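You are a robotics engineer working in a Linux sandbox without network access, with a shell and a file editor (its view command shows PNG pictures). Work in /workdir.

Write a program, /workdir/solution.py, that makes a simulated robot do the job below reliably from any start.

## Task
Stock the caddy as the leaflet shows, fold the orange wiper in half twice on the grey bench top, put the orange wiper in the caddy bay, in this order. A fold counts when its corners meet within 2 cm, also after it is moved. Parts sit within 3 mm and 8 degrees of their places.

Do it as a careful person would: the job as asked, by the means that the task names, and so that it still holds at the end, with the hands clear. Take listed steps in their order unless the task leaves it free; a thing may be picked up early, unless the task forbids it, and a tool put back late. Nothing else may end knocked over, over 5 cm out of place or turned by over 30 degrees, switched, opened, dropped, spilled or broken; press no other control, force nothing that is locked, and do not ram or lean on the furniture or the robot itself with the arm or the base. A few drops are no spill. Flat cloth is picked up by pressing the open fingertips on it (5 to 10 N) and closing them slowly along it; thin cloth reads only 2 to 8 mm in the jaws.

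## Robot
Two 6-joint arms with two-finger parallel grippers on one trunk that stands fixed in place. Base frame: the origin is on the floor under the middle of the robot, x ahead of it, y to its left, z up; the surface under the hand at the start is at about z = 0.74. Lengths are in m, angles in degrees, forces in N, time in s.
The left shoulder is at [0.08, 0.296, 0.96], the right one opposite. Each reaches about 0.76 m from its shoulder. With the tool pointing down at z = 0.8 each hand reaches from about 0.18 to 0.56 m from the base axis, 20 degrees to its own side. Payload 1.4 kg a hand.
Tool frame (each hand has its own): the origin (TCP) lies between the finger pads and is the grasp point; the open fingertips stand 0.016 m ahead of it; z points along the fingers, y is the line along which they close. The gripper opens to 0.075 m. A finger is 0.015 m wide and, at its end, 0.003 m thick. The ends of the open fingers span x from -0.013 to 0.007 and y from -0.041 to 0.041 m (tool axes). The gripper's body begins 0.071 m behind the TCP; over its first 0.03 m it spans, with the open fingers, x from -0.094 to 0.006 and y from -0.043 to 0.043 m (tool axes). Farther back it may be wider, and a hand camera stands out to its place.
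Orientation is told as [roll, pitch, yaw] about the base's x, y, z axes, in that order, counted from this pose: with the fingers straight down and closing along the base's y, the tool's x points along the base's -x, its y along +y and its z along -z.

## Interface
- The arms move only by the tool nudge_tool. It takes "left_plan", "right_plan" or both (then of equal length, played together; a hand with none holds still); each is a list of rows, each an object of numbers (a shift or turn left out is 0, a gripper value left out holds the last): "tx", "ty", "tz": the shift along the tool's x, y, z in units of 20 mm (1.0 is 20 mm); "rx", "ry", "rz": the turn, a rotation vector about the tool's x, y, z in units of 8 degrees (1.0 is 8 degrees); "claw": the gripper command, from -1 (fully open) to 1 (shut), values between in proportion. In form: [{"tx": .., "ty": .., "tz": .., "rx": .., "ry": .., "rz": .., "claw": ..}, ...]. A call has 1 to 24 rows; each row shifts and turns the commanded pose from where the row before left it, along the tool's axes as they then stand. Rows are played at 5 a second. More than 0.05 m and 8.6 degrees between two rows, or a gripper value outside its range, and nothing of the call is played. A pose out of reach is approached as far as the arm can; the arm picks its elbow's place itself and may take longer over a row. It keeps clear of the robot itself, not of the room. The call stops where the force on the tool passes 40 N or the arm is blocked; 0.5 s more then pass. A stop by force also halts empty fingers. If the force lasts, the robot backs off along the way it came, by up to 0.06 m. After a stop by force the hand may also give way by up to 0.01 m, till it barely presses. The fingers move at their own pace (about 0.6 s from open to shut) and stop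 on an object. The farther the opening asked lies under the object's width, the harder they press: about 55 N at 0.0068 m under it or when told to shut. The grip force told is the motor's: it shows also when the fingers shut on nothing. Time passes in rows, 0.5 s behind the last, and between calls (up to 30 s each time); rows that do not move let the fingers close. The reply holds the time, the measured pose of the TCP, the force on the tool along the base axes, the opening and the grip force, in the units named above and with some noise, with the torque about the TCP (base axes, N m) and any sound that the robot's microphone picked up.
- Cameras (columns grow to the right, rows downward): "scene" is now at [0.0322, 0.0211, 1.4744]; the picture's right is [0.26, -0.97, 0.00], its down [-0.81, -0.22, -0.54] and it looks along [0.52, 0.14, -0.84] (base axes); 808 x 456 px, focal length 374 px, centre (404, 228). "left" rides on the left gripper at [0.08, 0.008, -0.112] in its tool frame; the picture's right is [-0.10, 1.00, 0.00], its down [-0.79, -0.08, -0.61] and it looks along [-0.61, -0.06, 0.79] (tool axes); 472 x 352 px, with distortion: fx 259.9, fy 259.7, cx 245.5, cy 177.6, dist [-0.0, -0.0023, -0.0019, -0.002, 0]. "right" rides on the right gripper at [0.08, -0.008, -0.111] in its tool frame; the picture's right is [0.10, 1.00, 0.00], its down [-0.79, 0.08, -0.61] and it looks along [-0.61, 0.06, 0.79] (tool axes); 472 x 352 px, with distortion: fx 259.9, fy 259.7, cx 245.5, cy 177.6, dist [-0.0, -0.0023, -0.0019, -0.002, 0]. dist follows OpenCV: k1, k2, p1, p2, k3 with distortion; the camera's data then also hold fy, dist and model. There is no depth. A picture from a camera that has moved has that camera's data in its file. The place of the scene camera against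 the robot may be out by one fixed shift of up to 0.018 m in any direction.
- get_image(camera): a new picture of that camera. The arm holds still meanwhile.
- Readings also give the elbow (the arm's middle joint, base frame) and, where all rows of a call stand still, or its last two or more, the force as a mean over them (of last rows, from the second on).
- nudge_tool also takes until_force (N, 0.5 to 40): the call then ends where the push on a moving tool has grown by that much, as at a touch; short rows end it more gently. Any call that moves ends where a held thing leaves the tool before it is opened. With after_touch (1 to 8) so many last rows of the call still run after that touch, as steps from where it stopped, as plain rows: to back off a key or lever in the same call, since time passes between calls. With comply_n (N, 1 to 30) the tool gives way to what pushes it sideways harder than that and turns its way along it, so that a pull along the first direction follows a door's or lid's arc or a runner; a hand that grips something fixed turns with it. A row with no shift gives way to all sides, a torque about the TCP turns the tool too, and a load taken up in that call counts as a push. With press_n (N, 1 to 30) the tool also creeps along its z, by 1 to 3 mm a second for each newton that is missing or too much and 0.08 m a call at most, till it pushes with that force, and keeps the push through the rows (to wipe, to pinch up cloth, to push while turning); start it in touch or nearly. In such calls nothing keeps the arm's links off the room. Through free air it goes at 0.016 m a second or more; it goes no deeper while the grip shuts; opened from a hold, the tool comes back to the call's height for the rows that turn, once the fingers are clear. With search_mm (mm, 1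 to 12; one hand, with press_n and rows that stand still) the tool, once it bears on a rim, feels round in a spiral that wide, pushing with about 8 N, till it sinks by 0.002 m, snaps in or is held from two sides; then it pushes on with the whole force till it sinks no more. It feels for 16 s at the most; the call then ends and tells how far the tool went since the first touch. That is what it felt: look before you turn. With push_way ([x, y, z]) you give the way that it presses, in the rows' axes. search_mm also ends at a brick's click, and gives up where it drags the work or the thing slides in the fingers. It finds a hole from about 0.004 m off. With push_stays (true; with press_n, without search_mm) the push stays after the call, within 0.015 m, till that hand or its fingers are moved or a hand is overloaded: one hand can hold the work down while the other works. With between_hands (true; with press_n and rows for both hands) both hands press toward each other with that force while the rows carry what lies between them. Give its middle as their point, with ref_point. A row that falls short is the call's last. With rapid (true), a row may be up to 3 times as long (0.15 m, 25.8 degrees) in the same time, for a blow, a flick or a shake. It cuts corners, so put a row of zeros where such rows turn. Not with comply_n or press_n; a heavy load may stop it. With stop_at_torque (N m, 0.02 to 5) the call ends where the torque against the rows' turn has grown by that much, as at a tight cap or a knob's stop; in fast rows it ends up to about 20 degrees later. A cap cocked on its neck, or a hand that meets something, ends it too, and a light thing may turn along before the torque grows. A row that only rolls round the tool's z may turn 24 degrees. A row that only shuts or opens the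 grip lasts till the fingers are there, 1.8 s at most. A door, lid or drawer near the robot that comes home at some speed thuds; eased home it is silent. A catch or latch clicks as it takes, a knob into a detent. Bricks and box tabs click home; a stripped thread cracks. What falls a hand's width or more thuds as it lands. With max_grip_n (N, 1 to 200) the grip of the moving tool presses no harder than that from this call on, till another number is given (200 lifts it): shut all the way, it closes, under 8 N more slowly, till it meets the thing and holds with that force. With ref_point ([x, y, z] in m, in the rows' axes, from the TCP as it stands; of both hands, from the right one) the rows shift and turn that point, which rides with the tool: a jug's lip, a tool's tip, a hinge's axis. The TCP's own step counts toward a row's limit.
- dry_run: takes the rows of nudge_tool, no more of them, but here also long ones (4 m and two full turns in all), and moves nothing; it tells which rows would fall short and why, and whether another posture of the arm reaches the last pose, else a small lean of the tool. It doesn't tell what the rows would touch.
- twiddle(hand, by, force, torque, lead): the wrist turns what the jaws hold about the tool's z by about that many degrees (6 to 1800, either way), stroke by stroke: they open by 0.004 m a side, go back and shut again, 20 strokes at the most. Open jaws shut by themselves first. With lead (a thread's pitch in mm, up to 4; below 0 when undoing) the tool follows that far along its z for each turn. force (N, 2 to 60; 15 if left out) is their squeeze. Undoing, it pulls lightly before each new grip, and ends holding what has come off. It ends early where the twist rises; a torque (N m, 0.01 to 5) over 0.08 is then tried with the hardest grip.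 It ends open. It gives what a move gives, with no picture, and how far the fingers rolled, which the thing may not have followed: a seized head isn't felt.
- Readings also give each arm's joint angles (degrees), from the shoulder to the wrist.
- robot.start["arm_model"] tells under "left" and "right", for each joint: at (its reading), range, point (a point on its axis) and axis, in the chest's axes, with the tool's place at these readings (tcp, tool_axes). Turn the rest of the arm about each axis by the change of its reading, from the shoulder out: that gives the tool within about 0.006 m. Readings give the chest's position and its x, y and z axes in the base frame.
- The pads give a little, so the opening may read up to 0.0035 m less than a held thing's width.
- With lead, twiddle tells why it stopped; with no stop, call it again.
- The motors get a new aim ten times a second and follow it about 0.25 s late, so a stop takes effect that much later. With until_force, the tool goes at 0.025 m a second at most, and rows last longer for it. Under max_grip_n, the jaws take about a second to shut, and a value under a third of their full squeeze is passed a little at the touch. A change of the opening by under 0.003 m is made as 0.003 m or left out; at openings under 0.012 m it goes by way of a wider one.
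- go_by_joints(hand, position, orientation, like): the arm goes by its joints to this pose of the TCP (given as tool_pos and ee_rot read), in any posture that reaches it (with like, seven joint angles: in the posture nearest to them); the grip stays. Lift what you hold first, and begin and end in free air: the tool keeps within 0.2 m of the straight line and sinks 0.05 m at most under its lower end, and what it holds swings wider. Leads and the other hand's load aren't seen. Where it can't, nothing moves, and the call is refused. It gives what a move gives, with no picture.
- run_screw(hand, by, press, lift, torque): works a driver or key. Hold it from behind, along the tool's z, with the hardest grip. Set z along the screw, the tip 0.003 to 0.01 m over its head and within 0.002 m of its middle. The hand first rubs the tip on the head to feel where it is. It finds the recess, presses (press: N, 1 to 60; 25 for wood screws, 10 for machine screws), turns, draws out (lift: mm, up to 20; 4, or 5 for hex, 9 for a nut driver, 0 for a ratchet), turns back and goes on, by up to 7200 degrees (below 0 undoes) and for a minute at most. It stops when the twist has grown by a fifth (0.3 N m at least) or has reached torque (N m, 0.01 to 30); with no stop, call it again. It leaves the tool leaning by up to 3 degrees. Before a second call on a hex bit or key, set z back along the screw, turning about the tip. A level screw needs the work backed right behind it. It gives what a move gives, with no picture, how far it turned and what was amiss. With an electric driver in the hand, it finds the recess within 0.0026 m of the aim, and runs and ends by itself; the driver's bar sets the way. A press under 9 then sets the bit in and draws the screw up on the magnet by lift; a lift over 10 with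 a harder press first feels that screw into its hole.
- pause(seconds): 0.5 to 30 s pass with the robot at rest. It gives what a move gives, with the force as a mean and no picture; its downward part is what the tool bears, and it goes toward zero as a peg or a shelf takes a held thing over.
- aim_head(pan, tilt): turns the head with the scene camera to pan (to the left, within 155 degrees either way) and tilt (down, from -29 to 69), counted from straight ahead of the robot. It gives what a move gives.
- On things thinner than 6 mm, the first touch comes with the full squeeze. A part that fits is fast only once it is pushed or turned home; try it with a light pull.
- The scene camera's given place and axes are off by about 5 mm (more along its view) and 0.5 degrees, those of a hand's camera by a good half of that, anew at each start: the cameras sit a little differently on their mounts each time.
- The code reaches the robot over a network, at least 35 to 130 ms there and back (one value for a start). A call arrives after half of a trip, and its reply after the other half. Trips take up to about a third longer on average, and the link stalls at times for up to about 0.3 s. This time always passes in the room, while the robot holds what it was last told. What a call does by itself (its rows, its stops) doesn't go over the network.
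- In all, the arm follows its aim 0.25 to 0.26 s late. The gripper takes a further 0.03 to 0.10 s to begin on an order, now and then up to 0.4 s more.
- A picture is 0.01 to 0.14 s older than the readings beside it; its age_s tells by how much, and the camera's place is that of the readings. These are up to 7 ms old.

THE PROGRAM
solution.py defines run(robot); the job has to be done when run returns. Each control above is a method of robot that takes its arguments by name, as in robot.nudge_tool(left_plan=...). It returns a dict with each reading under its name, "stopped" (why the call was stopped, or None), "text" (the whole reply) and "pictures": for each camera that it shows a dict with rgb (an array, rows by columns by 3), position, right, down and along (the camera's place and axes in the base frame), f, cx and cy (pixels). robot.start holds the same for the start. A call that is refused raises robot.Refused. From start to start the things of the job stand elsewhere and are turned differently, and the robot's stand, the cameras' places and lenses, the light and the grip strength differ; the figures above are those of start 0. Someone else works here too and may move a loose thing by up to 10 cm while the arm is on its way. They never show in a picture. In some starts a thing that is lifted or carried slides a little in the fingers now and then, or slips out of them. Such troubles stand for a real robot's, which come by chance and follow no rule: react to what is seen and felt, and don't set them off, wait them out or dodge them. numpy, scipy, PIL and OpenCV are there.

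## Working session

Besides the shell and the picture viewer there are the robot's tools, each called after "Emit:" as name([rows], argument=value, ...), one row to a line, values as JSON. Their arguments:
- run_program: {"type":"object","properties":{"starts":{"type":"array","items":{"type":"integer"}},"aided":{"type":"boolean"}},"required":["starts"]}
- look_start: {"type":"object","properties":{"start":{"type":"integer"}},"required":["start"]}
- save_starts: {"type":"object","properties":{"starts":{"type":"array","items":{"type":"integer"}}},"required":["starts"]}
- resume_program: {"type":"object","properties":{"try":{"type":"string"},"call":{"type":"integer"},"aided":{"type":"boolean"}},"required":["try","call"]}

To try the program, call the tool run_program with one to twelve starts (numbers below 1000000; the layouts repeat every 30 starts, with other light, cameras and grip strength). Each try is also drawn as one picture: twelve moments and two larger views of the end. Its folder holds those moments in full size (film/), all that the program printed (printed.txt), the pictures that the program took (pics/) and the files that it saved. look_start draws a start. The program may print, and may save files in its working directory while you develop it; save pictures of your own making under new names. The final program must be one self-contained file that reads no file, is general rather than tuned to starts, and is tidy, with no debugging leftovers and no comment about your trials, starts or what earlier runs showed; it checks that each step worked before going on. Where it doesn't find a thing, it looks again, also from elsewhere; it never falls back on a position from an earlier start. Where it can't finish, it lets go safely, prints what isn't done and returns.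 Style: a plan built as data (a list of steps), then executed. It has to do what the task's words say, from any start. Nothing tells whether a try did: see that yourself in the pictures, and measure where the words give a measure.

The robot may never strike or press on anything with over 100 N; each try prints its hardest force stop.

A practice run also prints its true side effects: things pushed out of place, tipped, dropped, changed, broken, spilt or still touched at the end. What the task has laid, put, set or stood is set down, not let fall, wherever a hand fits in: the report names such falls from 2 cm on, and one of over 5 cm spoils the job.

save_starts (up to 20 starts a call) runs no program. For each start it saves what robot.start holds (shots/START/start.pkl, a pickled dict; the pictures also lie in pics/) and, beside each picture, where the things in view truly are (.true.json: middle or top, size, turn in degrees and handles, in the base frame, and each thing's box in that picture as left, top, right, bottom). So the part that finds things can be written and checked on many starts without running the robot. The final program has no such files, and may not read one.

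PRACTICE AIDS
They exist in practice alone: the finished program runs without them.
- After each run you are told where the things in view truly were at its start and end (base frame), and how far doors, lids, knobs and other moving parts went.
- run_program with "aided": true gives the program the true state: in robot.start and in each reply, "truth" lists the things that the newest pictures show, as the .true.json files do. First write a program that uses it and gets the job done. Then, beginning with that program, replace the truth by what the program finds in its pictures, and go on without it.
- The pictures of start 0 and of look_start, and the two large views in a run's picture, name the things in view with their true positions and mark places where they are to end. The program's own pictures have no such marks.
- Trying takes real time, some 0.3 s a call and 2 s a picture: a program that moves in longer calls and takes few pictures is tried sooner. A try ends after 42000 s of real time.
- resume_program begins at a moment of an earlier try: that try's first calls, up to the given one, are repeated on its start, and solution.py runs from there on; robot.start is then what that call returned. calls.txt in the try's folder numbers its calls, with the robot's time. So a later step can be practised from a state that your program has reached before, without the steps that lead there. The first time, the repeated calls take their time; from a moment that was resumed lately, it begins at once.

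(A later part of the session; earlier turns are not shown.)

```bash
cd /workdir/dev; ls; ls src; wc -l src/*.py; cat mix.py; cat loop.py; cat B.sh; ls ../runs | grep '^136'
```

```text
B.sh
FF.sh
L.sh
RR.sh
S.sh
SS.sh
V.sh
an1.py
an2.py
build.py
c1.py
c10.py
c11.py
c12.py
c12lib.py
c13.py
c14.py
c14lib.py
c15.py
c16.py
c17.py
c18.py
c19.py
c2.py
c20.py
c21.py
c22.py
c23.py
c24.py
c25.py
c26.py
c27.py
c28.py
c29.py
c3.py
c30.py
c31.py
c32.py
c33.py
c34.py
c35.py
c36.py
c37.py
c38.py
c39.py
c4.py
c40.py
c41.py
c42.py
c43.py
c43lib.py
c44.py
c45t.py
c46t.py
c47t.py
c48t.py
c49.py
c5.py
c50t.py
c51t.py
c52.py
c53.py
c54.py
c6.py
c7.py
c8.py
c8lib.py
c9.py
cal.pkl
calcache.pkl
chk.py
crop.py
cu.py
cur.py
cyc.py
dbg.py
e.py
e1.py
e2.py
e3.py
e4.py
e5.py
e6.py
empty.py
explore.py
f1.py
f2.py
f3.py
f4.py
f5.py
fit1.py
fit2.py
fit3.py
fit4.py
fit5.py
full.py
g1.py
g2.py
geo0.py
hand0.py
heaps.py
k1.py
k2.py
k3.py
k4.py
k5.py
keepD.pkl
kin.py
lib.py
loop.py
mix.py
mm.py
mock.py
mont.py
mv.py
old_62.py
old_62b.py
old_62e.py
old_64e.py
old_64f.py
old_64g.py
old_66.py
old_66_folding.py
old_66b.py
old_66c.py
old_66d.py
old_66e.py
old_66f.py
old_66g.py
old_66h.py
old_66i.py
old_66j.py
old_66k.py
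old_66l.py
old_66m.py
old_arm.py
old_fold1.py
old_fold2.py
old_handling.py
old_wiper.py
old_wiper2.py
old_wiper3.py
p1.py
p1fit.py
parts0.py
parts1.py
q1.py
q2.py
q3.py
q4.py
q5.py
q6.py
q7.py
q8.py
q9.py
rooms.py
sc.py
src
sv.py
t1.py
t2.py
t_f.py
t_far.py
t_h.py
t_l.py
t_r.py
t_s.py
t_u.py
t_vp.py
tips0.py
trk.py
tu.py
zz.py
00_head.py
10_arm.py
20_view.py
25_things.py
30_deck.py
35_parts.py
40_room.py
45_survey.py
50_stocking.py
60_wiper.py
62_handling.py
64_spreading.py
66_folding.py
   107 src/00_head.py
   304 src/10_arm.py
   105 src/20_view.py
   149 src/25_things.py
   286 src/30_deck.py
   166 src/35_parts.py
   192 src/40_room.py
   172 src/45_survey.py
   268 src/50_stocking.py
   123 src/60_wiper.py
   202 src/62_handling.py
   201 src/64_spreading.py
   231 src/66_folding.py
  2506 total
def parts_loop(rig,room,until,kinds=KINDS,fresh=True):
    if fresh: survey_room(rig,room); inspect_parts(rig,room)
    dbg('SURVEY',[k.name for k in KINDS if k not in room.parts or not room.parts[k].sure])
    for k in kinds:
        for attempt in range(4):
            if is_seated(k,room) or _D.time>until: break
            try:
                stock(k,rig,room); dbg('STOCKED',k.name,is_seated(k,room))
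            except Trouble as e:
                dbg('TROUBLE',k.name,e)
                try: regain_parts(rig,room)
                except Trouble as e: dbg('TROUBLE again',e)
    dbg('PARTS',sum(is_seated(k,room) for k in KINDS))
def layout_of(robot):
    return _CAL.get(start_sig(robot),{}).get('start')
def run(robot):
    global END_GAP
    n=layout_of(robot); rig,caddy=dev_setup(robot); parts,until=ARGS
    if n in parts or n is None:
        room=find_room(rig.look('scene')); room.caddy=caddy; parts_loop(rig,room,until)
    else:
        END_GAP=0.02 if n in (25,22,0,1) else 0.04
        cloth_loop(rig,dev_room(caddy),0,until)
STEPS=[('spread',spread_wiper,lies_flat),('fold1',fold_first,lies_halved),('fold2',fold_second,lies_quartered),('stow',stow_wiper,lies_in_bay)]
def cloth_loop(rig,room,index,until,steps=99,strict=False):
    o=survey(rig,'start')
    while _D.time<until and steps:
        name,do,check=STEPS[index]; steps-=1
        top=index
        try:
            do(rig,room,o); park(rig,room)
        except Trouble as e:
            dbg('TROUBLE',name,e); let_go(rig,room); top=max(index-1,0)
        o=survey(rig,name)
        if name in('fold1','turn'): SE('')
        holding=next((k for k in range(top,-1,-1) if STEPS[k][2](room,o)),-1)
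        dbg('RESULT',room.goes[-1].replace(' ','') if name=='spread' else name,holding==index)
        if strict and holding<index and name!='spread': return
        index=holding+1
        if index==len(STEPS): dbg('DONE'); return
#!/bin/bash
# B.sh template 'args' [start] [lib]
cd /workdir/dev; (cat ${4:-loop.py}; sed "s/ARGS/$2/" $1) > cur.py; python3 build.py cur.py ${3:-25}
136_start0
136_start1
136_start10
136_start15
136_start2
136_start22
136_start25
136_start3
136_start4
136_start5
136_start6
136_start7
```

```bash
cd /workdir/dev; cat src/25_things.py src/50_stocking.py
```

```text
# ---------------------------------------------------------------- the caddy and its parts

CADDY_HALF = np.array([0.15, 0.10])
DECK_Z = BENCH_Z + 0.024
BAY_Z = BENCH_Z + 0.004
BAY_MIDDLE, BAY_HALF = np.array([-0.05, 0.0, 0.0]), 0.096

# How the parts' paints look beside a bench top of (128, 128, 128).
PAINTS = {
    "orange": (160, 94, 36), "blue": (50, 77, 132), "yellow": (175, 138, 33), "white": (200, 190, 181),
    "pink": (145, 90, 106), "brown": (106, 72, 47), "green": (24, 78, 38), "black": (44, 44, 44),
    "red": (118, 25, 21), "purple": (80, 52, 107), "gold": (140, 110, 46), "beige": (155, 143, 122),
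    "lens": (143, 160, 164),
}


@dataclass(frozen=True)
class Kind:
    """A part as the leaflet shows it: the step it goes in at, its socket and its shape.

    The shape lists height, radius (both in mm) and the paint of the band that ends there,
    from the foot up; the body's straight side is its first band after the foot's taper.
    """

    name: str
    step: int
    row: int
    column: int
    ring: float
    shape: tuple
    label: tuple = (0, 0)

    @property
    def socket(self):
        """The socket's mouth in the caddy's frame."""
        return np.array([(0.121, 0.072)[self.row], 0.037 * (2 - self.column), DECK_Z])

    @cached_property
    def heights(self):
        return np.array([band[0] for band in self.shape]) / 1000

    @cached_property
    def radii(self):
        return np.array([band[1] for band in self.shape]) / 1000

    @property
    def paint(self):
        return self.shape[2][2]

    @property
    def radius(self):
        return self.radii[2]

    @property
    def length(self):
        return self.heights[-1]

    @property
    def shoulder(self):
        return self.heights[self.radii >= self.radius].max()

    def seat(self, caddy):
        return Part(self, at_height(carry(caddy, self.socket), BAY_Z), seated=True)

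    def radius_at(self, heights):
        return np.interp(heights, self.heights, self.radii)


def body(paint, radius, height):
    return (0, radius - 2.5, None), (4, radius, paint), (height, radius, paint)


def brush(handle, bristles):
    return body(handle, 9, 49) + ((55, 6.5, handle), (63, 6.2, None), (81, 7.5, bristles), (82, 6.5, bristles),
                                  (82, 0, bristles))


def gauge(paint):
    return body(paint, 7, 45) + ((48, 4.5, paint), (48, 2.4, paint), (65, 2.4, None), (65, 0, None))


KINDS = [
    Kind("oil bottle", 2, 0, 0, 0.0168, body("orange", 14, 52) + (
        (61, 7.5, "orange"), (69, 7.5, "red"), (71, 3, "red"), (88, 1.2, "red"), (88, 0, "red")), (22, 43)),
    Kind("spirit bottle", 2, 0, 1, 0.0158, body("blue", 13, 54) + (
        (62, 7.5, "blue"), (75, 7.5, "white"), (75, 0, "white")), (22, 43)),
    Kind("grease pot", 2, 0, 2, 0.0158, body("yellow", 13, 39) + (
        (39, 13.5, "yellow"), (49, 13.5, "yellow"), (49, 0, "yellow")), (19, 37)),
    Kind("polish bottle", 3, 0, 3, 0.0147, body("white", 12, 49) + (
        (56, 7.5, "white"), (69, 7.5, "black"), (69, 0, "black")), (24, 40)),
    Kind("swab tube", 3, 0, 4, 0.0127, body("pink", 10, 70) + (
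        (70, 10.5, "pink"), (80, 10.5, "white"), (80, 0, "white")), (28, 55)),
    Kind("brass brush", 4, 1, 0, 0.0117, brush("brown", "gold")),
    Kind("go gauge", 4, 1, 1, 0.0097, gauge("green")),
    Kind("loupe", 4, 1, 2, 0.0137, body("black", 11, 42) + ((42, 9.5, "black"), (42, 0, "lens"))),
    Kind("no-go gauge", 5, 1, 3, 0.0097, gauge("red")),
    Kind("bristle brush", 5, 1, 4, 0.0118, brush("purple", "beige")),
]


@dataclass
class Part:
    """Where a part is: the middle of its foot and the unit vector toward its top; sure if seen from close by."""

    kind: Kind
    foot: np.ndarray
    axis: np.ndarray = field(default_factory=UP.copy)
    seated: bool = False
    sure: bool = False

    @property
    def middle(self):
        return self.foot + self.axis * self.kind.length / 2

    @property
    def tilt(self):
        return np.degrees(np.arccos(np.clip(self.axis[2], -1, 1)))

    def moved(self, motion):
        return replace(self, foot=carry(motion, self.foot), axis=motion[:3, :3] @ self.axis)

    def frame(self, across=(0.5, 0.5, 0.7)):
        """A pose at the foot with z toward the top and y toward across; one for each row of across."""
        x = unit(np.cross(across, self.axis))
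        frame = np.tile(pose_of(self.foot), x.shape[:-1] + (1, 1))
        frame[..., :3, :3] = np.stack(np.broadcast_arrays(x, np.cross(self.axis, x), self.axis), -1)
        return frame

    def apart(self, other):
        """The most that a point of the part's axis lies from the same point of another place."""
        return max(np.linalg.norm(self.foot - other.foot + height * (self.axis - other.axis)) for height in (0, self.kind.length))

    def distance(self, points):
        """How far points lie outside the part."""
        offsets = points - self.foot
        along = offsets @ self.axis
        aside = np.sqrt(np.maximum((offsets**2).sum(-1) - along**2, 0))
        kind = self.kind
        stages = (kind.radii.max(), min(kind.shoulder + 0.004, kind.length)), (kind.radii[3:].max(), kind.length)
        gaps = [(aside - radius, np.maximum(along - top, -along)) for radius, top in stages]
        return np.min([np.minimum(np.maximum(a, b), 0) + np.hypot(np.maximum(a, 0), np.maximum(b, 0))
                       for a, b in gaps], 0)


def caddy_pose(x, y, heading):
    """The caddy's frame: on the floor under its middle, x toward the deck."""
    return pose_of([x, y, 0], Rotation.from_euler("z", heading, degrees=True).as_matrix())


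# ---------------------------------------------------------------- stocking the caddy

PART_GRIP = 20.0
# Where a part's axis crosses the pads, in the tool's frame: well inside, near the rear corner, near the front corner.
PAD_POINTS = np.array([(-0.003, 0, 0.004), (0.001, 0, 0.011), (-0.006, 0, 0.012)])
TOOL_Y = np.array([0.0, 1.0, 0.0])
TAKING_GAP, LEAVING_GAP, OVER, CLEAR, DETOUR = 0.012, 0.008, 0.031, 0.105, 25.0


@dataclass
class Way:
    """How the hand comes to a part's place: how the part lies in the tool's frame and where the tool's y points.

    The hand comes straight down from a height, and to that height from above and behind.
    """

    held: Part
    across: np.ndarray = None
    height: float = OVER
    cost: float = np.inf

    def pose(self, place, rise=0.0):
        return shifted(place.frame(self.across) @ np.linalg.inv(self.held.frame(TOOL_Y)), rise * UP)

    def clear_of(self, place):
        pose = self.pose(place)
        return shifted(pose, backing(pose[:3, :3]))


def backing(axes):
    """The shift from a part's place to above all parts, so far back that the hand's camera shows the place."""
    lean = np.degrees(np.arccos(np.clip(-axes[..., 2:, 2], -1, 1)))
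    return CLEAR * UP - unit(axes[..., 2] * [1, 1, 0]) * 0.003 * np.clip(lean - 20, 0, 45)


def width_held(held):
    """The part's width where its axis passes nearest to the pads' middle."""
    height = (PAD_POINTS[0] - held.foot) @ held.axis
    return 2 * held.kind.radius_at(min(height - 0.006, held.kind.length - 0.001))


def grips_for(kind, plain=False):
    """The ways in which a part may lie in the tool's frame, and what each costs."""
    height = np.clip(kind.shoulder - 0.007, 0.037, 0.058)
    spots = [(height, PAD_POINTS[0], 0), (height, PAD_POINTS[1], 5), (height, PAD_POINTS[2], 5)]
    if kind.radii[-2] > 0.007 and kind.length > kind.shoulder:
        spots.append((kind.length - 0.002, PAD_POINTS[2], 15))
    grips = [(Part(kind, point - height * axis, axis), cost + (angle / 40) ** 2)
             for height, point, cost in spots[:1 if plain else None] for angle in range(-140, 141, 5)
             for axis in [-np.array([np.sin(np.radians(angle)), 0, np.cos(np.radians(angle))])]]
    return [held for held, _ in grips], np.array([cost for _, cost in grips])


def ways_to(room, place, grips, play):
    """For each grip the cheapest way to a place, with the jaws open by a play."""
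    kind = place.kind
    across = level(np.arange(0, 360, 6)) @ place.frame()[:3, :3].T
    in_hand = np.linalg.inv([held.frame(TOOL_Y) for held in grips])
    poses = place.frame(across) @ in_hand[:, None]
    points, axes = poses[..., :3, 3], poses[..., :3, :3]
    fits = (axes[..., 2, 2] < -0.15) & ((points + tip_in(axes))[..., 2] - 0.04 * np.abs(axes[..., 2, 1]) > room.floor(place.middle) - 0.0005)
    fits[fits] = in_reach(PART_HAND, points[fits] + [[0 * UP], [OVER * UP]], axes[fits], 0.004, 6).all(0)
    grip, spin = np.nonzero(fits)
    points, axes, widths = points[fits], axes[fits], np.array([width_held(held) for held in grips])[grip]
    near = replace(room, parts={each: part for each, part in room.parts.items() if each != kind and np.linalg.norm(part.foot - place.foot) < 0.25})
    load = place.foot + np.linspace(kind.radius, kind.length - 0.006, 4)[:, None] * place.axis

    def cost_at(shifts, loaded=True):
        gaps = np.zeros(len(points))
        for width in np.unique(widths.round(4)):
            some = widths.round(4) == width
            middles, radii = arm_balls(PART_HAND, (points + shifts)[some], axes[some], width + play)
            gaps[some] = near.clearance((middles, radii + 0.004 * (radii > 0.0075)))
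        if loaded:
            gaps = np.minimum(gaps, near.distance(load + (shifts + 0 * points)[:, None]).min(1) - kind.radius)
        return crowding(gaps, 0.007) + 1000 * np.maximum(-gaps, 0) + 500 * ~in_reach(PART_HAND, points + shifts, axes, 0.004, 6)

    angles, spare = solve_arm(PART_HAND, points, axes)
    back, ways = backing(axes), [Way(held) for held in grips]
    costs = (angles[:, 5] / 70) ** 4 + 0.2 * crowding(spare + 0.006, 0.04) + np.maximum(cost_at(0, False), cost_at(OVER * UP)) + cost_at(back)
    rising = [cost_at((2 * OVER * UP + back) / 3) + cost_at((OVER * UP + 2 * back) / 3), 2 + cost_at(0.06 * UP) + cost_at(0.09 * UP)]
    for k, (cost, steep) in enumerate(zip(costs + np.min(rising, 0), np.argmin(rising, 0))):
        if cost < min(ways[grip[k]].cost, 250):
            ways[grip[k]] = Way(grips[grip[k]], across[spin[k]], (OVER, 0.09)[steep], cost)
    return ways


def costs_to(room, place, grips):
    return np.array([way.cost for way in ways_to(room, place, grips, LEAVING_GAP if place.seated else TAKING_GAP)])


def spare_places(room, kind, lying):
    """Free places for a part at several distances from the arm, standing and, if asked, lying."""
    points = Chart((room.front + 0.05, room.caddy[1, 3] - 0.05), (0.6, room.wall - 0.08), 0.01).points(0.0).reshape(-1, 3)
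    points[:, 2] = room.floor(points)
    free = room.distance(points + 0.015 * UP, but=kind)
    reach, places = np.linalg.norm((points - arm_root(PART_HAND))[:, :2], axis=1), []
    for wanted in (0.3, 0.38, 0.46, 0.54):
        best = (np.minimum(free, 0.09) - np.abs(reach - wanted)).argmax()
        if free[best] > 0.035:
            places.append(Part(kind, points[best]))
        if lying and free[best] > 0.055 and wanted < 0.5:
            outward = heading_of(points[best] - arm_root(PART_HAND))
            places += [Part(kind, points[best] + kind.radius * UP - axis * kind.length / 2, axis) for axis in level(outward + np.arange(0, 360, 90))]
    return places


def plan_leg(room, kind):
    """The way to take a part, unless it is held, and where to put it: into its socket, or down for a better grip."""
    seat, part = kind.seat(room.caddy), room.parts.get(kind)
    for plain in (True, False):
        grips, own = ([room.held], 0) if room.held else grips_for(kind, plain)
        takes = [Way(room.held, cost=0.0)] if room.held else ways_to(room, part, grips, TAKING_GAP)
        costs = own + np.array([way.cost for way in takes])
        totals = costs + costs_to(room, seat, grips)
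        dbg('direct', kind.name, plain, round(costs.min(), 1), round(totals.min(), 1))  #dbg
        if totals.min() < (150 if room.held else 45 if plain else 70):
            return takes[totals.argmin()], seat, totals.min()
    if np.isinf(costs.min()):
        return None, None, np.inf
    lying = room.held.axis[2] > -0.5 if room.held else part.tilt > 45
    places, (every, dear) = [seat] + spare_places(room, kind, lying), grips_for(kind)
    table = np.array([costs_to(room, place, every) for place in places])
    legs, to_go = DETOUR + (table[:, None] + table + dear).min(-1), np.r_[0, [np.inf] * (len(places) - 1)]
    for _ in range(2):
        to_go = np.minimum(to_go, (legs + to_go).min(1))
    totals = costs + (np.array([costs_to(room, place, grips) for place in places]) if room.held else table) + to_go[:, None]
    place, grip = np.unravel_index(totals.argmin(), totals.shape)
    dbg('detour', kind.name, places[place].foot, places[place].axis, round(totals.min(), 1))  #dbg
    return takes[grip], places[place], totals.min()


def sight_held(view, held):
    """How the held part lies in the tool's frame, by the hand's picture; it may have slid or turned in the jaws."""
    hidden, maps, part = cover(view), paints_of(view), held.moved(view.tool)
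    across, pivot = view.tool[:3, 1], (PAD_POINTS[0] - held.foot) @ held.axis
    shifts = Chart((-0.02, -0.008), (0.012, 0.008), 0.002).points(0).reshape(-1, 3) @ [part.axis, np.cross(across, part.axis), across]
    axes = Rotation.from_rotvec(np.outer(np.arange(-32, 33, 4), across), degrees=True).apply(part.axis)
    slid, score = best_match(maps, part, shifts, axes, hidden, pivot)
    fits = []
    for start in (part, slid):
        fitted, share = fit_part(view, start, hidden, lambda each: np.r_[
            (each.middle - view.tool[:3, 3]) @ across / 0.001, each.axis @ across / 0.015, (each.middle - start.middle) / 0.003, (each.axis - start.axis) / 0.04])
        fits.append((share + 2 * match_part(maps, part.kind, fitted.foot[None], fitted.axis, hidden)[0] + 0.05 * (start is part), share, fitted))
    _, share, fitted = max(fits, key=lambda fit: fit[0])
    dbg_part('held', view, None, fitted, score, fits[0][0], fits[1][0], share, 1e3 * fitted.apart(part))  #dbg
    if score < GOOD_MATCH:
        raise Trouble(f"the {held.kind.name} is not seen in the hand")
    return fitted.moved(np.linalg.inv(view.tool)) if share > GOOD_OUTLINE else held


def sight_seat(view, room, search=0):
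    """The held part's socket by the rings that the hand's picture shows; the room follows a caddy that has moved."""
    held = room.held.moved(view.tool)
    sighting = sight_deck(view, room.caddy, search, cover(view, [held, *room.parts.values()]))
    dbg('deck', view.n, sighting and (sighting.marks, np.round(1e3 * (carry(sighting.caddy, held.kind.socket) - carry(room.caddy, held.kind.socket)), 1)))  #dbg
    if sighting is None:
        if search:
            raise Trouble("the caddy is not where it was")
        return held.kind.seat(room.caddy)
    seat = held.kind.seat(sighting.caddy)
    if seat.apart(held.kind.seat(room.caddy)) > 0.005:
        room.shift_caddy(caddy_pose(*sighting.caddy[:2, 3], heading_of(sighting.caddy[:3, 0])))
    return seat


def go(rig, *poses, **options):
    """Take the parts' hand through poses."""
    stopped = rig.move({PART_HAND: poses}, **options)
    if stopped:
        raise Trouble(f"a move was cut short ({stopped})")


def set_jaws(rig, opening, **options):
    rig.shift({PART_HAND: np.zeros(3)}, jaws={PART_HAND: opening}, rest=2, **options)


def pick_up(rig, room, part, way):
    """Come down on a part, sighted on the way, take it and lift it clear."""
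    arm, kind, width = rig.arms[PART_HAND], part.kind, width_held(way.held)
    travel(rig, room, {PART_HAND: way.clear_of(part)}, BENCH_Z + 0.14, jaws={PART_HAND: width + TAKING_GAP}, rest=1)
    for rises in ((way.height, OVER), (0,)):
        seen = sight_part(rig.look(PART_HAND), room, part)
        if seen is None and rises[0]:
            raise Trouble(f"the {kind.name} is not where it was")
        part = room.parts[kind] = seen or part
        go(rig, *(way.pose(part, rise) for rise in rises), step=0.025 if rises[0] else 0.012)
    rig.settle({PART_HAND: way.pose(part)}, within=0.0025, tries=1)
    held = part.moved(np.linalg.inv(arm.pose))
    set_jaws(rig, SHUT, max_grip_n=PART_GRIP)
    dbg('grip', kind.name, round(width, 4), arm.opening, np.round(1e3 * (held.foot - way.held.foot), 1))  #dbg
    if not -0.0045 < arm.opening - width < 0.003:
        set_jaws(rig, width + TAKING_GAP)
        raise Trouble(f"the fingers missed the {kind.name}")
    room.held = Part(kind, held.foot * [1, 0, 1], unit(held.axis * [1, 0, 1]))
    del room.parts[kind]
    go(rig, way.pose(part, OVER), way.pose(part, way.height), way.clear_of(part), step=0.03)


def way_with_held(room, place):
    way = ways_to(room, place, [room.held], LEAVING_GAP if place.seated else TAKING_GAP)[0]
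    if way.across is None:
        raise Trouble(f"the {place.kind.name} cannot be put down as it is held")
    return way


def put_down(rig, room, place):
    """Lower the held part to a place, sighting it and its socket on the way; let go and see that it is there."""
    arm, kind = rig.arms[PART_HAND], place.kind
    travel(rig, room, {PART_HAND: way_with_held(room, place).clear_of(place)}, BENCH_Z + 0.15, rest=1)
    view = rig.look(PART_HAND)
    room.held = sight_held(view, room.held)
    place = sight_seat(view, room, search=30) if place.seated else place
    way = way_with_held(room, place)
    go(rig, way.pose(place, way.height), way.pose(place, OVER), step=0.025)
    for attempt in range(3):
        view = rig.look(PART_HAND)
        way.held = room.held = sight_held(view, room.held)
        place = sight_seat(view, room) if place.seated else place
        if place.seated:
            rig.settle({PART_HAND: way.pose(place, OVER - 0.007)}, within=0.0012, tries=2)
        dbg('over', np.round(1e3 * (room.held.moved(arm.pose).foot - place.foot), 1))  #dbg
        go(rig, way.pose(place, -0.002), step=0.007)
        dbg('down', np.round(1e3 * (room.held.moved(arm.pose).foot - place.foot), 1), arm.force)  #dbg
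        if room.held.moved(arm.pose).foot[2] < place.foot[2] + 0.006:
            break
        go(rig, way.pose(place, OVER), step=0.012)
    else:
        raise Trouble(f"the {kind.name} does not go down to its place")
    set_jaws(rig, width_held(room.held) + (LEAVING_GAP if place.seated else TAKING_GAP))
    room.held, room.parts[kind] = None, place
    go(rig, *(way.pose(place, rise) for rise in (0.01, 0.02, OVER, way.height)), way.clear_of(place), step=0.03, rest=1)
    seen = sight_part(rig.look(PART_HAND), room, place, 0.004 if place.seated else 0.012)
    if seen is None or place.seated and (seen.apart(place) > 0.007 or seen.tilt > 7):
        del room.parts[kind]
        raise Trouble(f"the {kind.name} is not where it was put")
    room.parts[kind] = replace(place, sure=True) if place.seated else seen


def stock(kind, rig, room):
    """Bring a part into its socket, by way of other places where one grip does not do."""
    for _ in range(4):
        if kind not in room.parts and not room.held:
            raise Trouble(f"the {kind.name} is not found")
        way, place, cost = plan_leg(room, kind)
        if np.isinf(cost):
            raise Trouble(f"the hand finds no way with the {kind.name}")
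        if not room.held:
            pick_up(rig, room, room.parts[kind], way)
        put_down(rig, room, place)
        if place.seated:
            return


def is_seated(kind, room):
    return kind in room.parts and room.parts[kind].seated


def regain_parts(rig, room):
    """After trouble: rise straight up and find everything anew."""
    arm = rig.arms[PART_HAND]
    room.held = room.held if arm.opening > 0.008 else None
    if arm.point[2] < BENCH_Z + 0.12:
        rig.move({PART_HAND: [shifted(arm.pose, 0.04 * UP), shifted(arm.pose, backing(arm.pose[:3, :3]))]}, step=0.02)
    survey_room(rig, room)
    inspect_parts(rig, room)
```

```bash
cd /workdir/dev; cat src/35_parts.py src/45_survey.py
```

```text
# ---------------------------------------------------------------- finding parts


def brightness(rgb):
    return np.log(np.asarray(rgb, np.float32) + 20).mean(-1, keepdims=True)


class PaintMaps:
    """For each paint, how much each pixel of a view looks like it: 1 at best, 0 like the bench."""

    def __init__(self, view):
        self.view, self.maps = view, {}
        rgb = view.smooth * np.float32(128 / bench_colour(view))
        shrink = 4 if view.tool is None else 12
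        light = brightness(rgb)
        plain = (np.linalg.norm(tint(rgb), axis=-1) < 0.15) & (np.abs(light[..., 0] - np.log(148)) < 0.55)
        small = cv2.resize(np.where(plain, light[..., 0], np.float32(np.log(148))), None, fx=1 / shrink,
                           fy=1 / shrink, interpolation=cv2.INTER_AREA)
        around = cv2.resize(ndimage.median_filter(small, 9), rgb.shape[1::-1])
        self.features = np.concatenate([tint(rgb), light - around[..., None]], -1)

    def __getitem__(self, paint):
        if paint not in self.maps:
            hue = tint(PAINTS[paint])
            scale = np.float32([1, 1, 1, 0.3 if np.linalg.norm(hue) > 0.12 else 0.8])
            want = np.r_[hue, brightness(PAINTS[paint]) - np.log(148)].astype(np.float32) * scale
            seen = self.features * scale
            share = seen @ want / (want @ want)
            stray = ((seen**2).sum(-1) - share**2 * (want @ want)) / (want @ want + 0.1)
            self.maps[paint] = np.clip(1 - (1 - share) ** 2 - 8 * stray, -0.3, 1).astype(np.float32)
        return self.maps[paint]


paints_of = lru_cache(1)(PaintMaps)


def across_view(feet, axes, eye, height):
    """At parts' axes: the directions toward the eye and to the side, and how steeply it looks down."""
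    sight = unit(eye - feet - axes * height)
    steep = (sight * axes).sum(-1, keepdims=True)
    toward = unit(sight - steep * axes)
    return toward, np.cross(axes, toward), steep[..., 0]


def match_part(maps, kind, feet, axis, hidden):
    """How well the kind's paints fit a view with its foot at each of these places: about 1 at best."""
    view = maps.view
    toward, side, steep = across_view(feet, axis, view.eye, kind.length / 2)

    def values(paint, spots):
        height, radius, angle = np.array(spots).T[..., None]
        points = feet[:, None] + axis * height + radius * (np.cos(angle) * toward[:, None] + np.sin(angle) * side[:, None])
        seen = ~hidden(points)
        return view.sample(view.project(points), maps[paint]) * seen, seen

    total, area = np.zeros((2, len(feet)))
    for (low, inner, _), (high, outer, paint) in zip(kind.shape, kind.shape[1:]):
        count = 1 + int((high - low) / 9)
        spots = [((low + s * (high - low)) / 1000, (inner + s * (outer - inner)) / 1000, angle)
                 for s in (np.arange(count) + 0.5) / count if not kind.label[0] < low + s * (high - low) < kind.label[1]
                 for angle in ((-0.6, 0, 0.6) if outer else (0, 1.6, 3.1, 4.7))]
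        if paint and spots:
            facing = (inner + outer) * (high - low) * np.sqrt(1 - steep**2) + np.pi / 2 * (inner**2 - outer**2) * steep
            facing = np.maximum(facing, 0) * (1 if paint == kind.paint else 2)
            fits, seen = values(paint, spots)
            total += facing * fits.mean(1)
            area += facing * (0.25 + 0.75 * seen.mean(1))
    blur = 2.5 * np.linalg.norm(view.eye - feet.mean(0)) / view.focal[0]
    beside = [(share * kind.heights[2], kind.radius + 0.002 + blur, angle)
              for share in (0.3, 0.6, 0.9) for angle in (-np.pi / 2, np.pi / 2)]
    return total / np.maximum(area, 1e-6) - 0.8 * np.maximum(values(kind.paint, beside)[0], 0).mean(1)


def best_match(maps, part, shifts, axes, hidden, pivot=0.0):
    """The best fitting of a part's places after shifts, with other axes about a height; and its score."""
    pivots = part.foot + pivot * part.axis + shifts
    scores = np.array([match_part(maps, part.kind, pivots - pivot * axis, axis, hidden) for axis in axes])
    turn, shift = np.unravel_index(scores.argmax(), scores.shape)
    return replace(part, foot=pivots[shift] - pivot * axes[turn], axis=axes[turn]), scores.max()


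def part_outline(part, view):
    """Points on a part's outline in a view, and the outward normals in the picture."""
    kind = part.kind
    toward, side, _ = across_view(part.foot, part.axis, view.eye, kind.length / 2)
    heights = np.concatenate([np.arange(low + 0.001, high - 0.0005, 0.002) for low, high, change in
                              zip(kind.heights, kind.heights[1:], np.diff(kind.radii)) if abs(change) < 0.002])
    heights, signs = np.tile(heights, 2)[:, None], np.repeat([-1, 1], len(heights))[:, None]
    radii = kind.radius_at(heights)
    outward = unit(signs * side + toward * radii / np.linalg.norm(np.cross(view.eye - part.foot, part.axis)))
    points = part.foot + heights * part.axis + radii * outward
    pixels, normals = image_normals(view, points, part.axis)
    normals *= np.sign(((view.project(points + 1e-3 * outward) - pixels) * normals).sum(1, keepdims=True))
    up = unit(view.project(part.middle) - view.project(part.foot))
    turns = np.radians(np.linspace(-60, 60, 13))[:, None]
    for rims, sign in ((slice(0, 2), -1), (slice(-3, -1), 1)):
        rim = rings_of(part, 72)[rims].reshape(-1, 3)
        ways = sign * (np.cos(turns) * up + np.sin(turns) * [up[1], -up[0]])
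        points, normals = np.r_[points, rim[(view.project(rim) @ ways.T).argmax(0)]], np.r_[normals, ways]
    return points, normals


def rings_of(part, count):
    """Points round each of the part's rims."""
    around = level(np.arange(count) * 360 / count)
    return carry(part.frame(), part.kind.heights[:, None, None] * UP + part.kind.radii[:, None, None] * around)


def edge_marks(view, pixels, normals, reach):
    """The sharpest change of colour along each normal, and whether there is one."""
    steps = np.arange(-reach, reach + 0.1, 0.5)
    inner, outer = (view.sample(pixels[:, None] + (steps + aside)[:, None] * normals[:, None], view.smooth)
                    for aside in (-0.8, 0.8))
    change = inner - outer
    change -= 0.5 * change.mean(-1, keepdims=True)
    offsets, strength, found = peaks(np.linalg.norm(change, axis=-1), steps)
    return pixels + offsets[:, None] * normals, found & (strength > 4)


def fit_part(view, part, hidden, prior):
    """Fit a part's outline to a view; returns the part and the share of its free outline that was seen.

    prior(part) gives the misses, in standard deviations, of what else is known.
    """
    for reach in (4, 3, 2, 1.5):
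        frame, (points, normals) = part.frame(), part_outline(part, view)
        seen, found = edge_marks(view, view.project(points), normals, reach)
        free = ~hidden(points)
        points, seen, normals = (each[found & free] for each in (carry(np.linalg.inv(frame), points), seen, normals))

        def placed(five):
            pose = frame @ small_motion(np.r_[five[:3] / 1000, np.radians(five[3:]), 0])
            return replace(part, foot=pose[:3, 3], axis=pose[:3, 2]), ((view.project(carry(pose, points)) - seen) * normals).sum(1)

        def misses(five):
            moved, edges = placed(five)
            return np.r_[np.sign(edges) * reach / 3 * np.sqrt(np.log1p((edges * 3 / reach) ** 2)), prior(moved)]

        part, edges = placed(least_squares(misses, np.zeros(5), max_nfev=10).x)
    return part, (np.abs(edges) < 1.0).sum() / max(free.sum(), 40)


def cover(view, parts=(), grow=2, arms=True):
    """A test for points that lie outside a view, or in it where the robot or these parts show."""
    mask = np.zeros(view.rgb.shape[:2], np.uint8)
    solids = [np.r_[low, high] for rings in (rings_of(part, 18) for part in parts) for low, high in zip(rings, rings[1:])]
    if view.tool is not None:
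        solids += [carry(view.tool, [(x, side * (view.opening / 2 + out), z) for z, far_x, thick in FINGER_SHAPE
                                     for x in (0.007, far_x) for out in (0, thick)]) for side in (-1, 1)]
        solids.append(carry(view.tool, list(product((-0.094, 0.008), (-0.06, 0.06), (-0.062, -0.1)))))
    else:
        solids.append(np.array(list(product(*zip(np.maximum(TRUNK[0], (0, -1, 0)), np.add(TRUNK[1], 0.005))))))
    for middles, radii in view.arms_in_view if arms else ():
        solids += list(middles[:, None] + (1.3 * radii[:, None, None] + 0.005) * level(np.arange(0, 360, 30)) @ view.pose[:3, :3].T)
    for solid in solids:
        if ((solid - view.eye) @ view.pose[:3, 2] > 0.01).all():
            cv2.fillConvexPoly(mask, cv2.convexHull(np.round(view.project(solid)).astype(np.int32)), 1)
    mask = cv2.dilate(mask, np.ones((2 * grow + 1,) * 2, np.uint8))

    def hidden(points):
        pixels = view.project(points)
        return (view.sample(pixels, mask) > 0) | ~view.inside(pixels)

    return hidden


# ---------------------------------------------------------------- surveying the bench

PART_HAND = "left"
PART_CHART = Chart((0.14, -0.45), (0.90, 0.62), 0.002)
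CLOSE_BY, GOOD_MATCH, GOOD_OUTLINE = 0.40, 0.42, 0.45


def bench_edge(view, starts, way):
    """How far the bench reaches along a way from a row of points, up to its dark trim or to what hides it."""
    steps = np.arange(0, 0.45, 0.002)
    light = np.median(view.sample(view.project(starts[:, None] + steps[:, None] * way), brightness(view.rgb)[..., 0]), 0)
    return steps[np.r_[light[:-3] - light[3:] > 0.25, True].argmax() + 2]


def find_leaflet(view, caddy):
    """The pose of the pale board that leans back behind the caddy."""
    edge = [(0, y, 0) for y in np.linspace(-0.19, 0.19, 16)] + [(0, y, z) for y in (-0.21, 0.21) for z in np.linspace(0.015, 0.07, 5)]
    outward = np.array([(0, 0, -0.007)] * 16 + [(0, -0.008, 0)] * 5 + [(0, 0.008, 0)] * 5)
    places = (Chart((0.15, -0.25), (0.40, 0.2), 0.006).points(BENCH_Z) + caddy[:3, 3]).reshape(-1, 1, 3)
    light, best = brightness(view.smooth)[..., 0], (-np.inf, None)
    for heading in range(-24, 25, 3):
        axes = Rotation.from_euler("yz", [LEAFLET_LEAN, heading], degrees=True).as_matrix()
        inner, outer = (view.sample(view.project(places + (edge + side * outward) @ axes.T), light) for side in (-1, 1))
        scores = (np.clip(inner - outer, -0.1, 0.3) + np.clip(inner - brightness(bench_colour(view)), -0.3, 0.2)).mean(1)
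        best = max(best, (scores.max(), pose_of(places[scores.argmax(), 0], axes)), key=lambda each: each[0])
    return best[1]


def find_room(view):
    """The caddy, the bench's front edge, the wall beside it and the leaflet, from a scene picture."""
    caddy = find_caddy(view)
    if caddy is None:
        raise Trouble("the caddy is not seen")
    x, y = caddy[:2, 3]
    beside = Chart((x - 0.1, y + 0.2), (x + 0.3, y + 0.2), 0.01).points(BENCH_Z)[:, 0]
    before = Chart((x - 0.1, y - 0.4), (x - 0.1, y + 0.3), 0.01).points(BENCH_Z)[0]
    return Room(caddy, x - 0.095 - bench_edge(view, before, level(180)), y + 0.204 + bench_edge(view, beside, level(90)), find_leaflet(view, caddy))


def open_places(view, room):
    """The chart's points on whatever a part could rest on, and which of them the view is good for."""
    places = PART_CHART.points(0.0)
    places[..., 2] = room.floor(places)
    eye, local = (carry(np.linalg.inv(room.leaflet), each) for each in (view.eye, places))
    on_board = eye + (local - eye) * (eye[0] / np.minimum(eye[0] - local[..., :1], -1e-6))
    behind = (local[..., 0] > -0.005) & (box_distance(on_board, *LEAFLET_BOX) < 0.005)
    near = view.tool is None or np.linalg.norm(places - view.eye, axis=-1) < CLOSE_BY
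    return places, (places[..., 0] > room.front - 0.025) & (places[..., 1] < room.wall) & ~behind & near


def likely_parts(maps, kind, places, allowed, lying, hidden):
    """The few places where a kind fits a view best, standing or lying."""
    pivot = 0.3 * kind.heights[2]
    pivots = places + UP * (kind.radius if lying else pivot)
    painted = maps.view.sample(maps.view.project(pivots), maps[kind.paint]) > 0.3
    cells = np.argwhere(allowed & ndimage.binary_dilation(painted, iterations=3))
    cells = cells[::1 + len(cells) // (3000 if lying else 20000)]
    if not len(cells):
        return []
    axes, pivots = level(np.arange(0, 360, 15)) if lying else [UP], pivots[tuple(cells.T)]
    scores = np.array([match_part(maps, kind, pivots - pivot * axis, axis, hidden) for axis in axes])
    parts = []
    while len(parts) < 4 and scores.max() > 0.2:
        turn, best = np.unravel_index(scores.argmax(), scores.shape)
        parts.append(Part(kind, pivots[best] - pivot * axes[turn], axes[turn]))
        scores[:, np.linalg.norm(pivots - pivots[best], axis=1) < 0.012] = 0
    return parts


def find_parts(view, room, kinds):
    """Those of the kinds that a view shows; what fits best is taken first and is not taken for anything else."""
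    maps, (places, allowed) = paints_of(view), open_places(view, room)
    found = {kind: part for kind, part in room.parts.items() if kind not in kinds}
    for lying in (False, True):
        hidden = cover(view, found.values())
        options = [part for kind in kinds if kind not in found for part in likely_parts(maps, kind, places, allowed, lying, hidden)]
        while options:
            scores = [match_part(maps, part.kind, part.foot[None], part.axis, hidden)[0] for part in options]
            best = options[np.argmax(scores)]
            dbg('find', view.n, lying, best.kind.name, best.foot, round(max(scores), 2))  #dbg
            if max(scores) < GOOD_MATCH:
                break
            found[best.kind] = best
            hidden = cover(view, found.values(), grow=1)
            options = [part for part in options if part.kind != best.kind and best.distance(part.middle) > 0]
    return {kind: found[kind] for kind in kinds if kind in found}


def hidden_for(view, room, part):
    """A test for a part's points that a view does not show: behind nearer parts or fingers, or within the deck."""
    ahead = [other for other in room.parts.values() if other.kind != part.kind
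             and np.linalg.norm(other.foot - view.eye) < np.linalg.norm(part.foot - view.eye)]
    covered = cover(view, ahead)

    def hidden(points):
        below = np.maximum(DECK_Z + 0.001 - points[..., 2:], 0) / (view.eye[2] - points[..., 2:])
        return covered(points) | ((below[..., 0] > 0) & (room.floor(points + below * (view.eye - points)) == DECK_Z))

    return hidden


def sight_part(view, room, part, within=0.012):
    """A resting part as a hand's picture shows it near its place; or None."""
    hidden, upright = hidden_for(view, room, part), part.tilt < 45
    shifts = Chart((-within,) * 2, (within,) * 2, 0.001 if upright else 0.002).points(0).reshape(-1, 3)
    axes = [UP] if upright else level(heading_of(part.axis) + np.arange(-20, 21, 5))
    part, score = best_match(paints_of(view), part, shifts, axes, hidden, part.kind.length / 3)
    height = BAY_Z if part.seated else room.floor(part.middle) + (0 if upright else part.kind.radius)
    slack = np.radians(3 if part.seated or not upright else 0.3)
    part, share = fit_part(view, part, hidden, lambda each: np.r_[(each.foot[2] - height) / 0.0008, (each.axis[:2] if upright else each.axis[2:]) / slack])
    dbg_part('sight', view, room, part, score, share)  #dbg
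    return replace(part, sure=True) if score > GOOD_MATCH and share > GOOD_OUTLINE else None


def in_sight(pose, points):
    """Which points a hand's camera sees from close by and clear of the fingers."""
    local = carry(np.linalg.inv(pose), points) - CAMERA_PLACE
    slope, aside = (local[:, :2] / np.maximum(local[:, 2:], 1e-3)).T
    return (np.abs(slope + 0.38) < 0.22) & (np.abs(aside) < 0.6) & (np.linalg.norm(local, axis=1) < CLOSE_BY - 0.03)


def look_at(rig, room, targets, eyes):
    """A picture from close by of the first target and of as many others as may be, from a new place; or None."""
    start = rig.arms[PART_HAND].pose
    pose = max(viewpoints(room, PART_HAND, targets[0]), default=None, key=lambda pose: in_sight(pose, targets).sum() - gap(start, pose)[1] / 40
               - 5 * sum(np.linalg.norm(carry(pose, CAMERA_PLACE) - eye) < 0.07 for eye in eyes))
    if pose is not None:
        travel(rig, room, {PART_HAND: pose}, height=BENCH_Z + 0.16, rest=1)
        eyes.append(carry(pose, CAMERA_PLACE))
        return rig.look(PART_HAND)


def missing_kinds(room):
    return [kind for kind in KINDS if kind not in room.parts and not (room.held and room.held.kind == kind)]


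def inspect_parts(rig, room):
    """Make sure of the parts from close by and search the bench for the missing ones, which have to show twice."""
    unseen = Chart((room.front + 0.05, -0.1), (room.caddy[0, 3] + 0.2, room.wall - 0.12), 0.1).points(BENCH_Z).reshape(-1, 3)
    eyes, failed = [], []
    while len(eyes) < 16:
        unsure = sorted((part for part in room.parts.values() if not part.sure), key=lambda part: part.foot[0])
        targets = np.array([part.middle for part in unsure]) if unsure else unseen[np.argsort(-unseen[:, 1])]
        if not (unsure or missing_kinds(room) and len(unseen)):
            return
        view = look_at(rig, room, targets, eyes)
        for part in unsure if view else ():
            if np.linalg.norm(part.foot - view.eye) < CLOSE_BY and (seen := sight_part(view, room, part, 0.016)):
                room.parts[part.kind] = seen
        if not unsure:
            unseen = targets[1:][~in_sight(view.tool, targets[1:])] if view else targets[1:]
        elif not room.parts[unsure[0].kind].sure:
            if unsure[0].kind in failed or not view:
                del room.parts[unsure[0].kind]
            failed.append(unsure[0].kind)
        if view and missing_kinds(room):
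            found = find_parts(view, room, missing_kinds(room)).values()
            room.parts |= {part.kind: replace(part, sure=False) for each in found if (part := sight_part(view, room, each, 0.003))}


def survey_room(rig, room):
    """Look over the whole bench anew; the parts that sit in the caddy go with it."""
    park(rig, room)
    view = rig.look("scene")
    seen = find_room(view)
    room.leaflet = seen.leaflet
    if (np.array(gap(room.caddy, seen.caddy)) > (0.006, 1.5)).any():
        room.shift_caddy(seen.caddy)
    room.parts = {kind: part for kind, part in room.parts.items() if part.seated}
    room.parts |= find_parts(view, room, missing_kinds(room))
```

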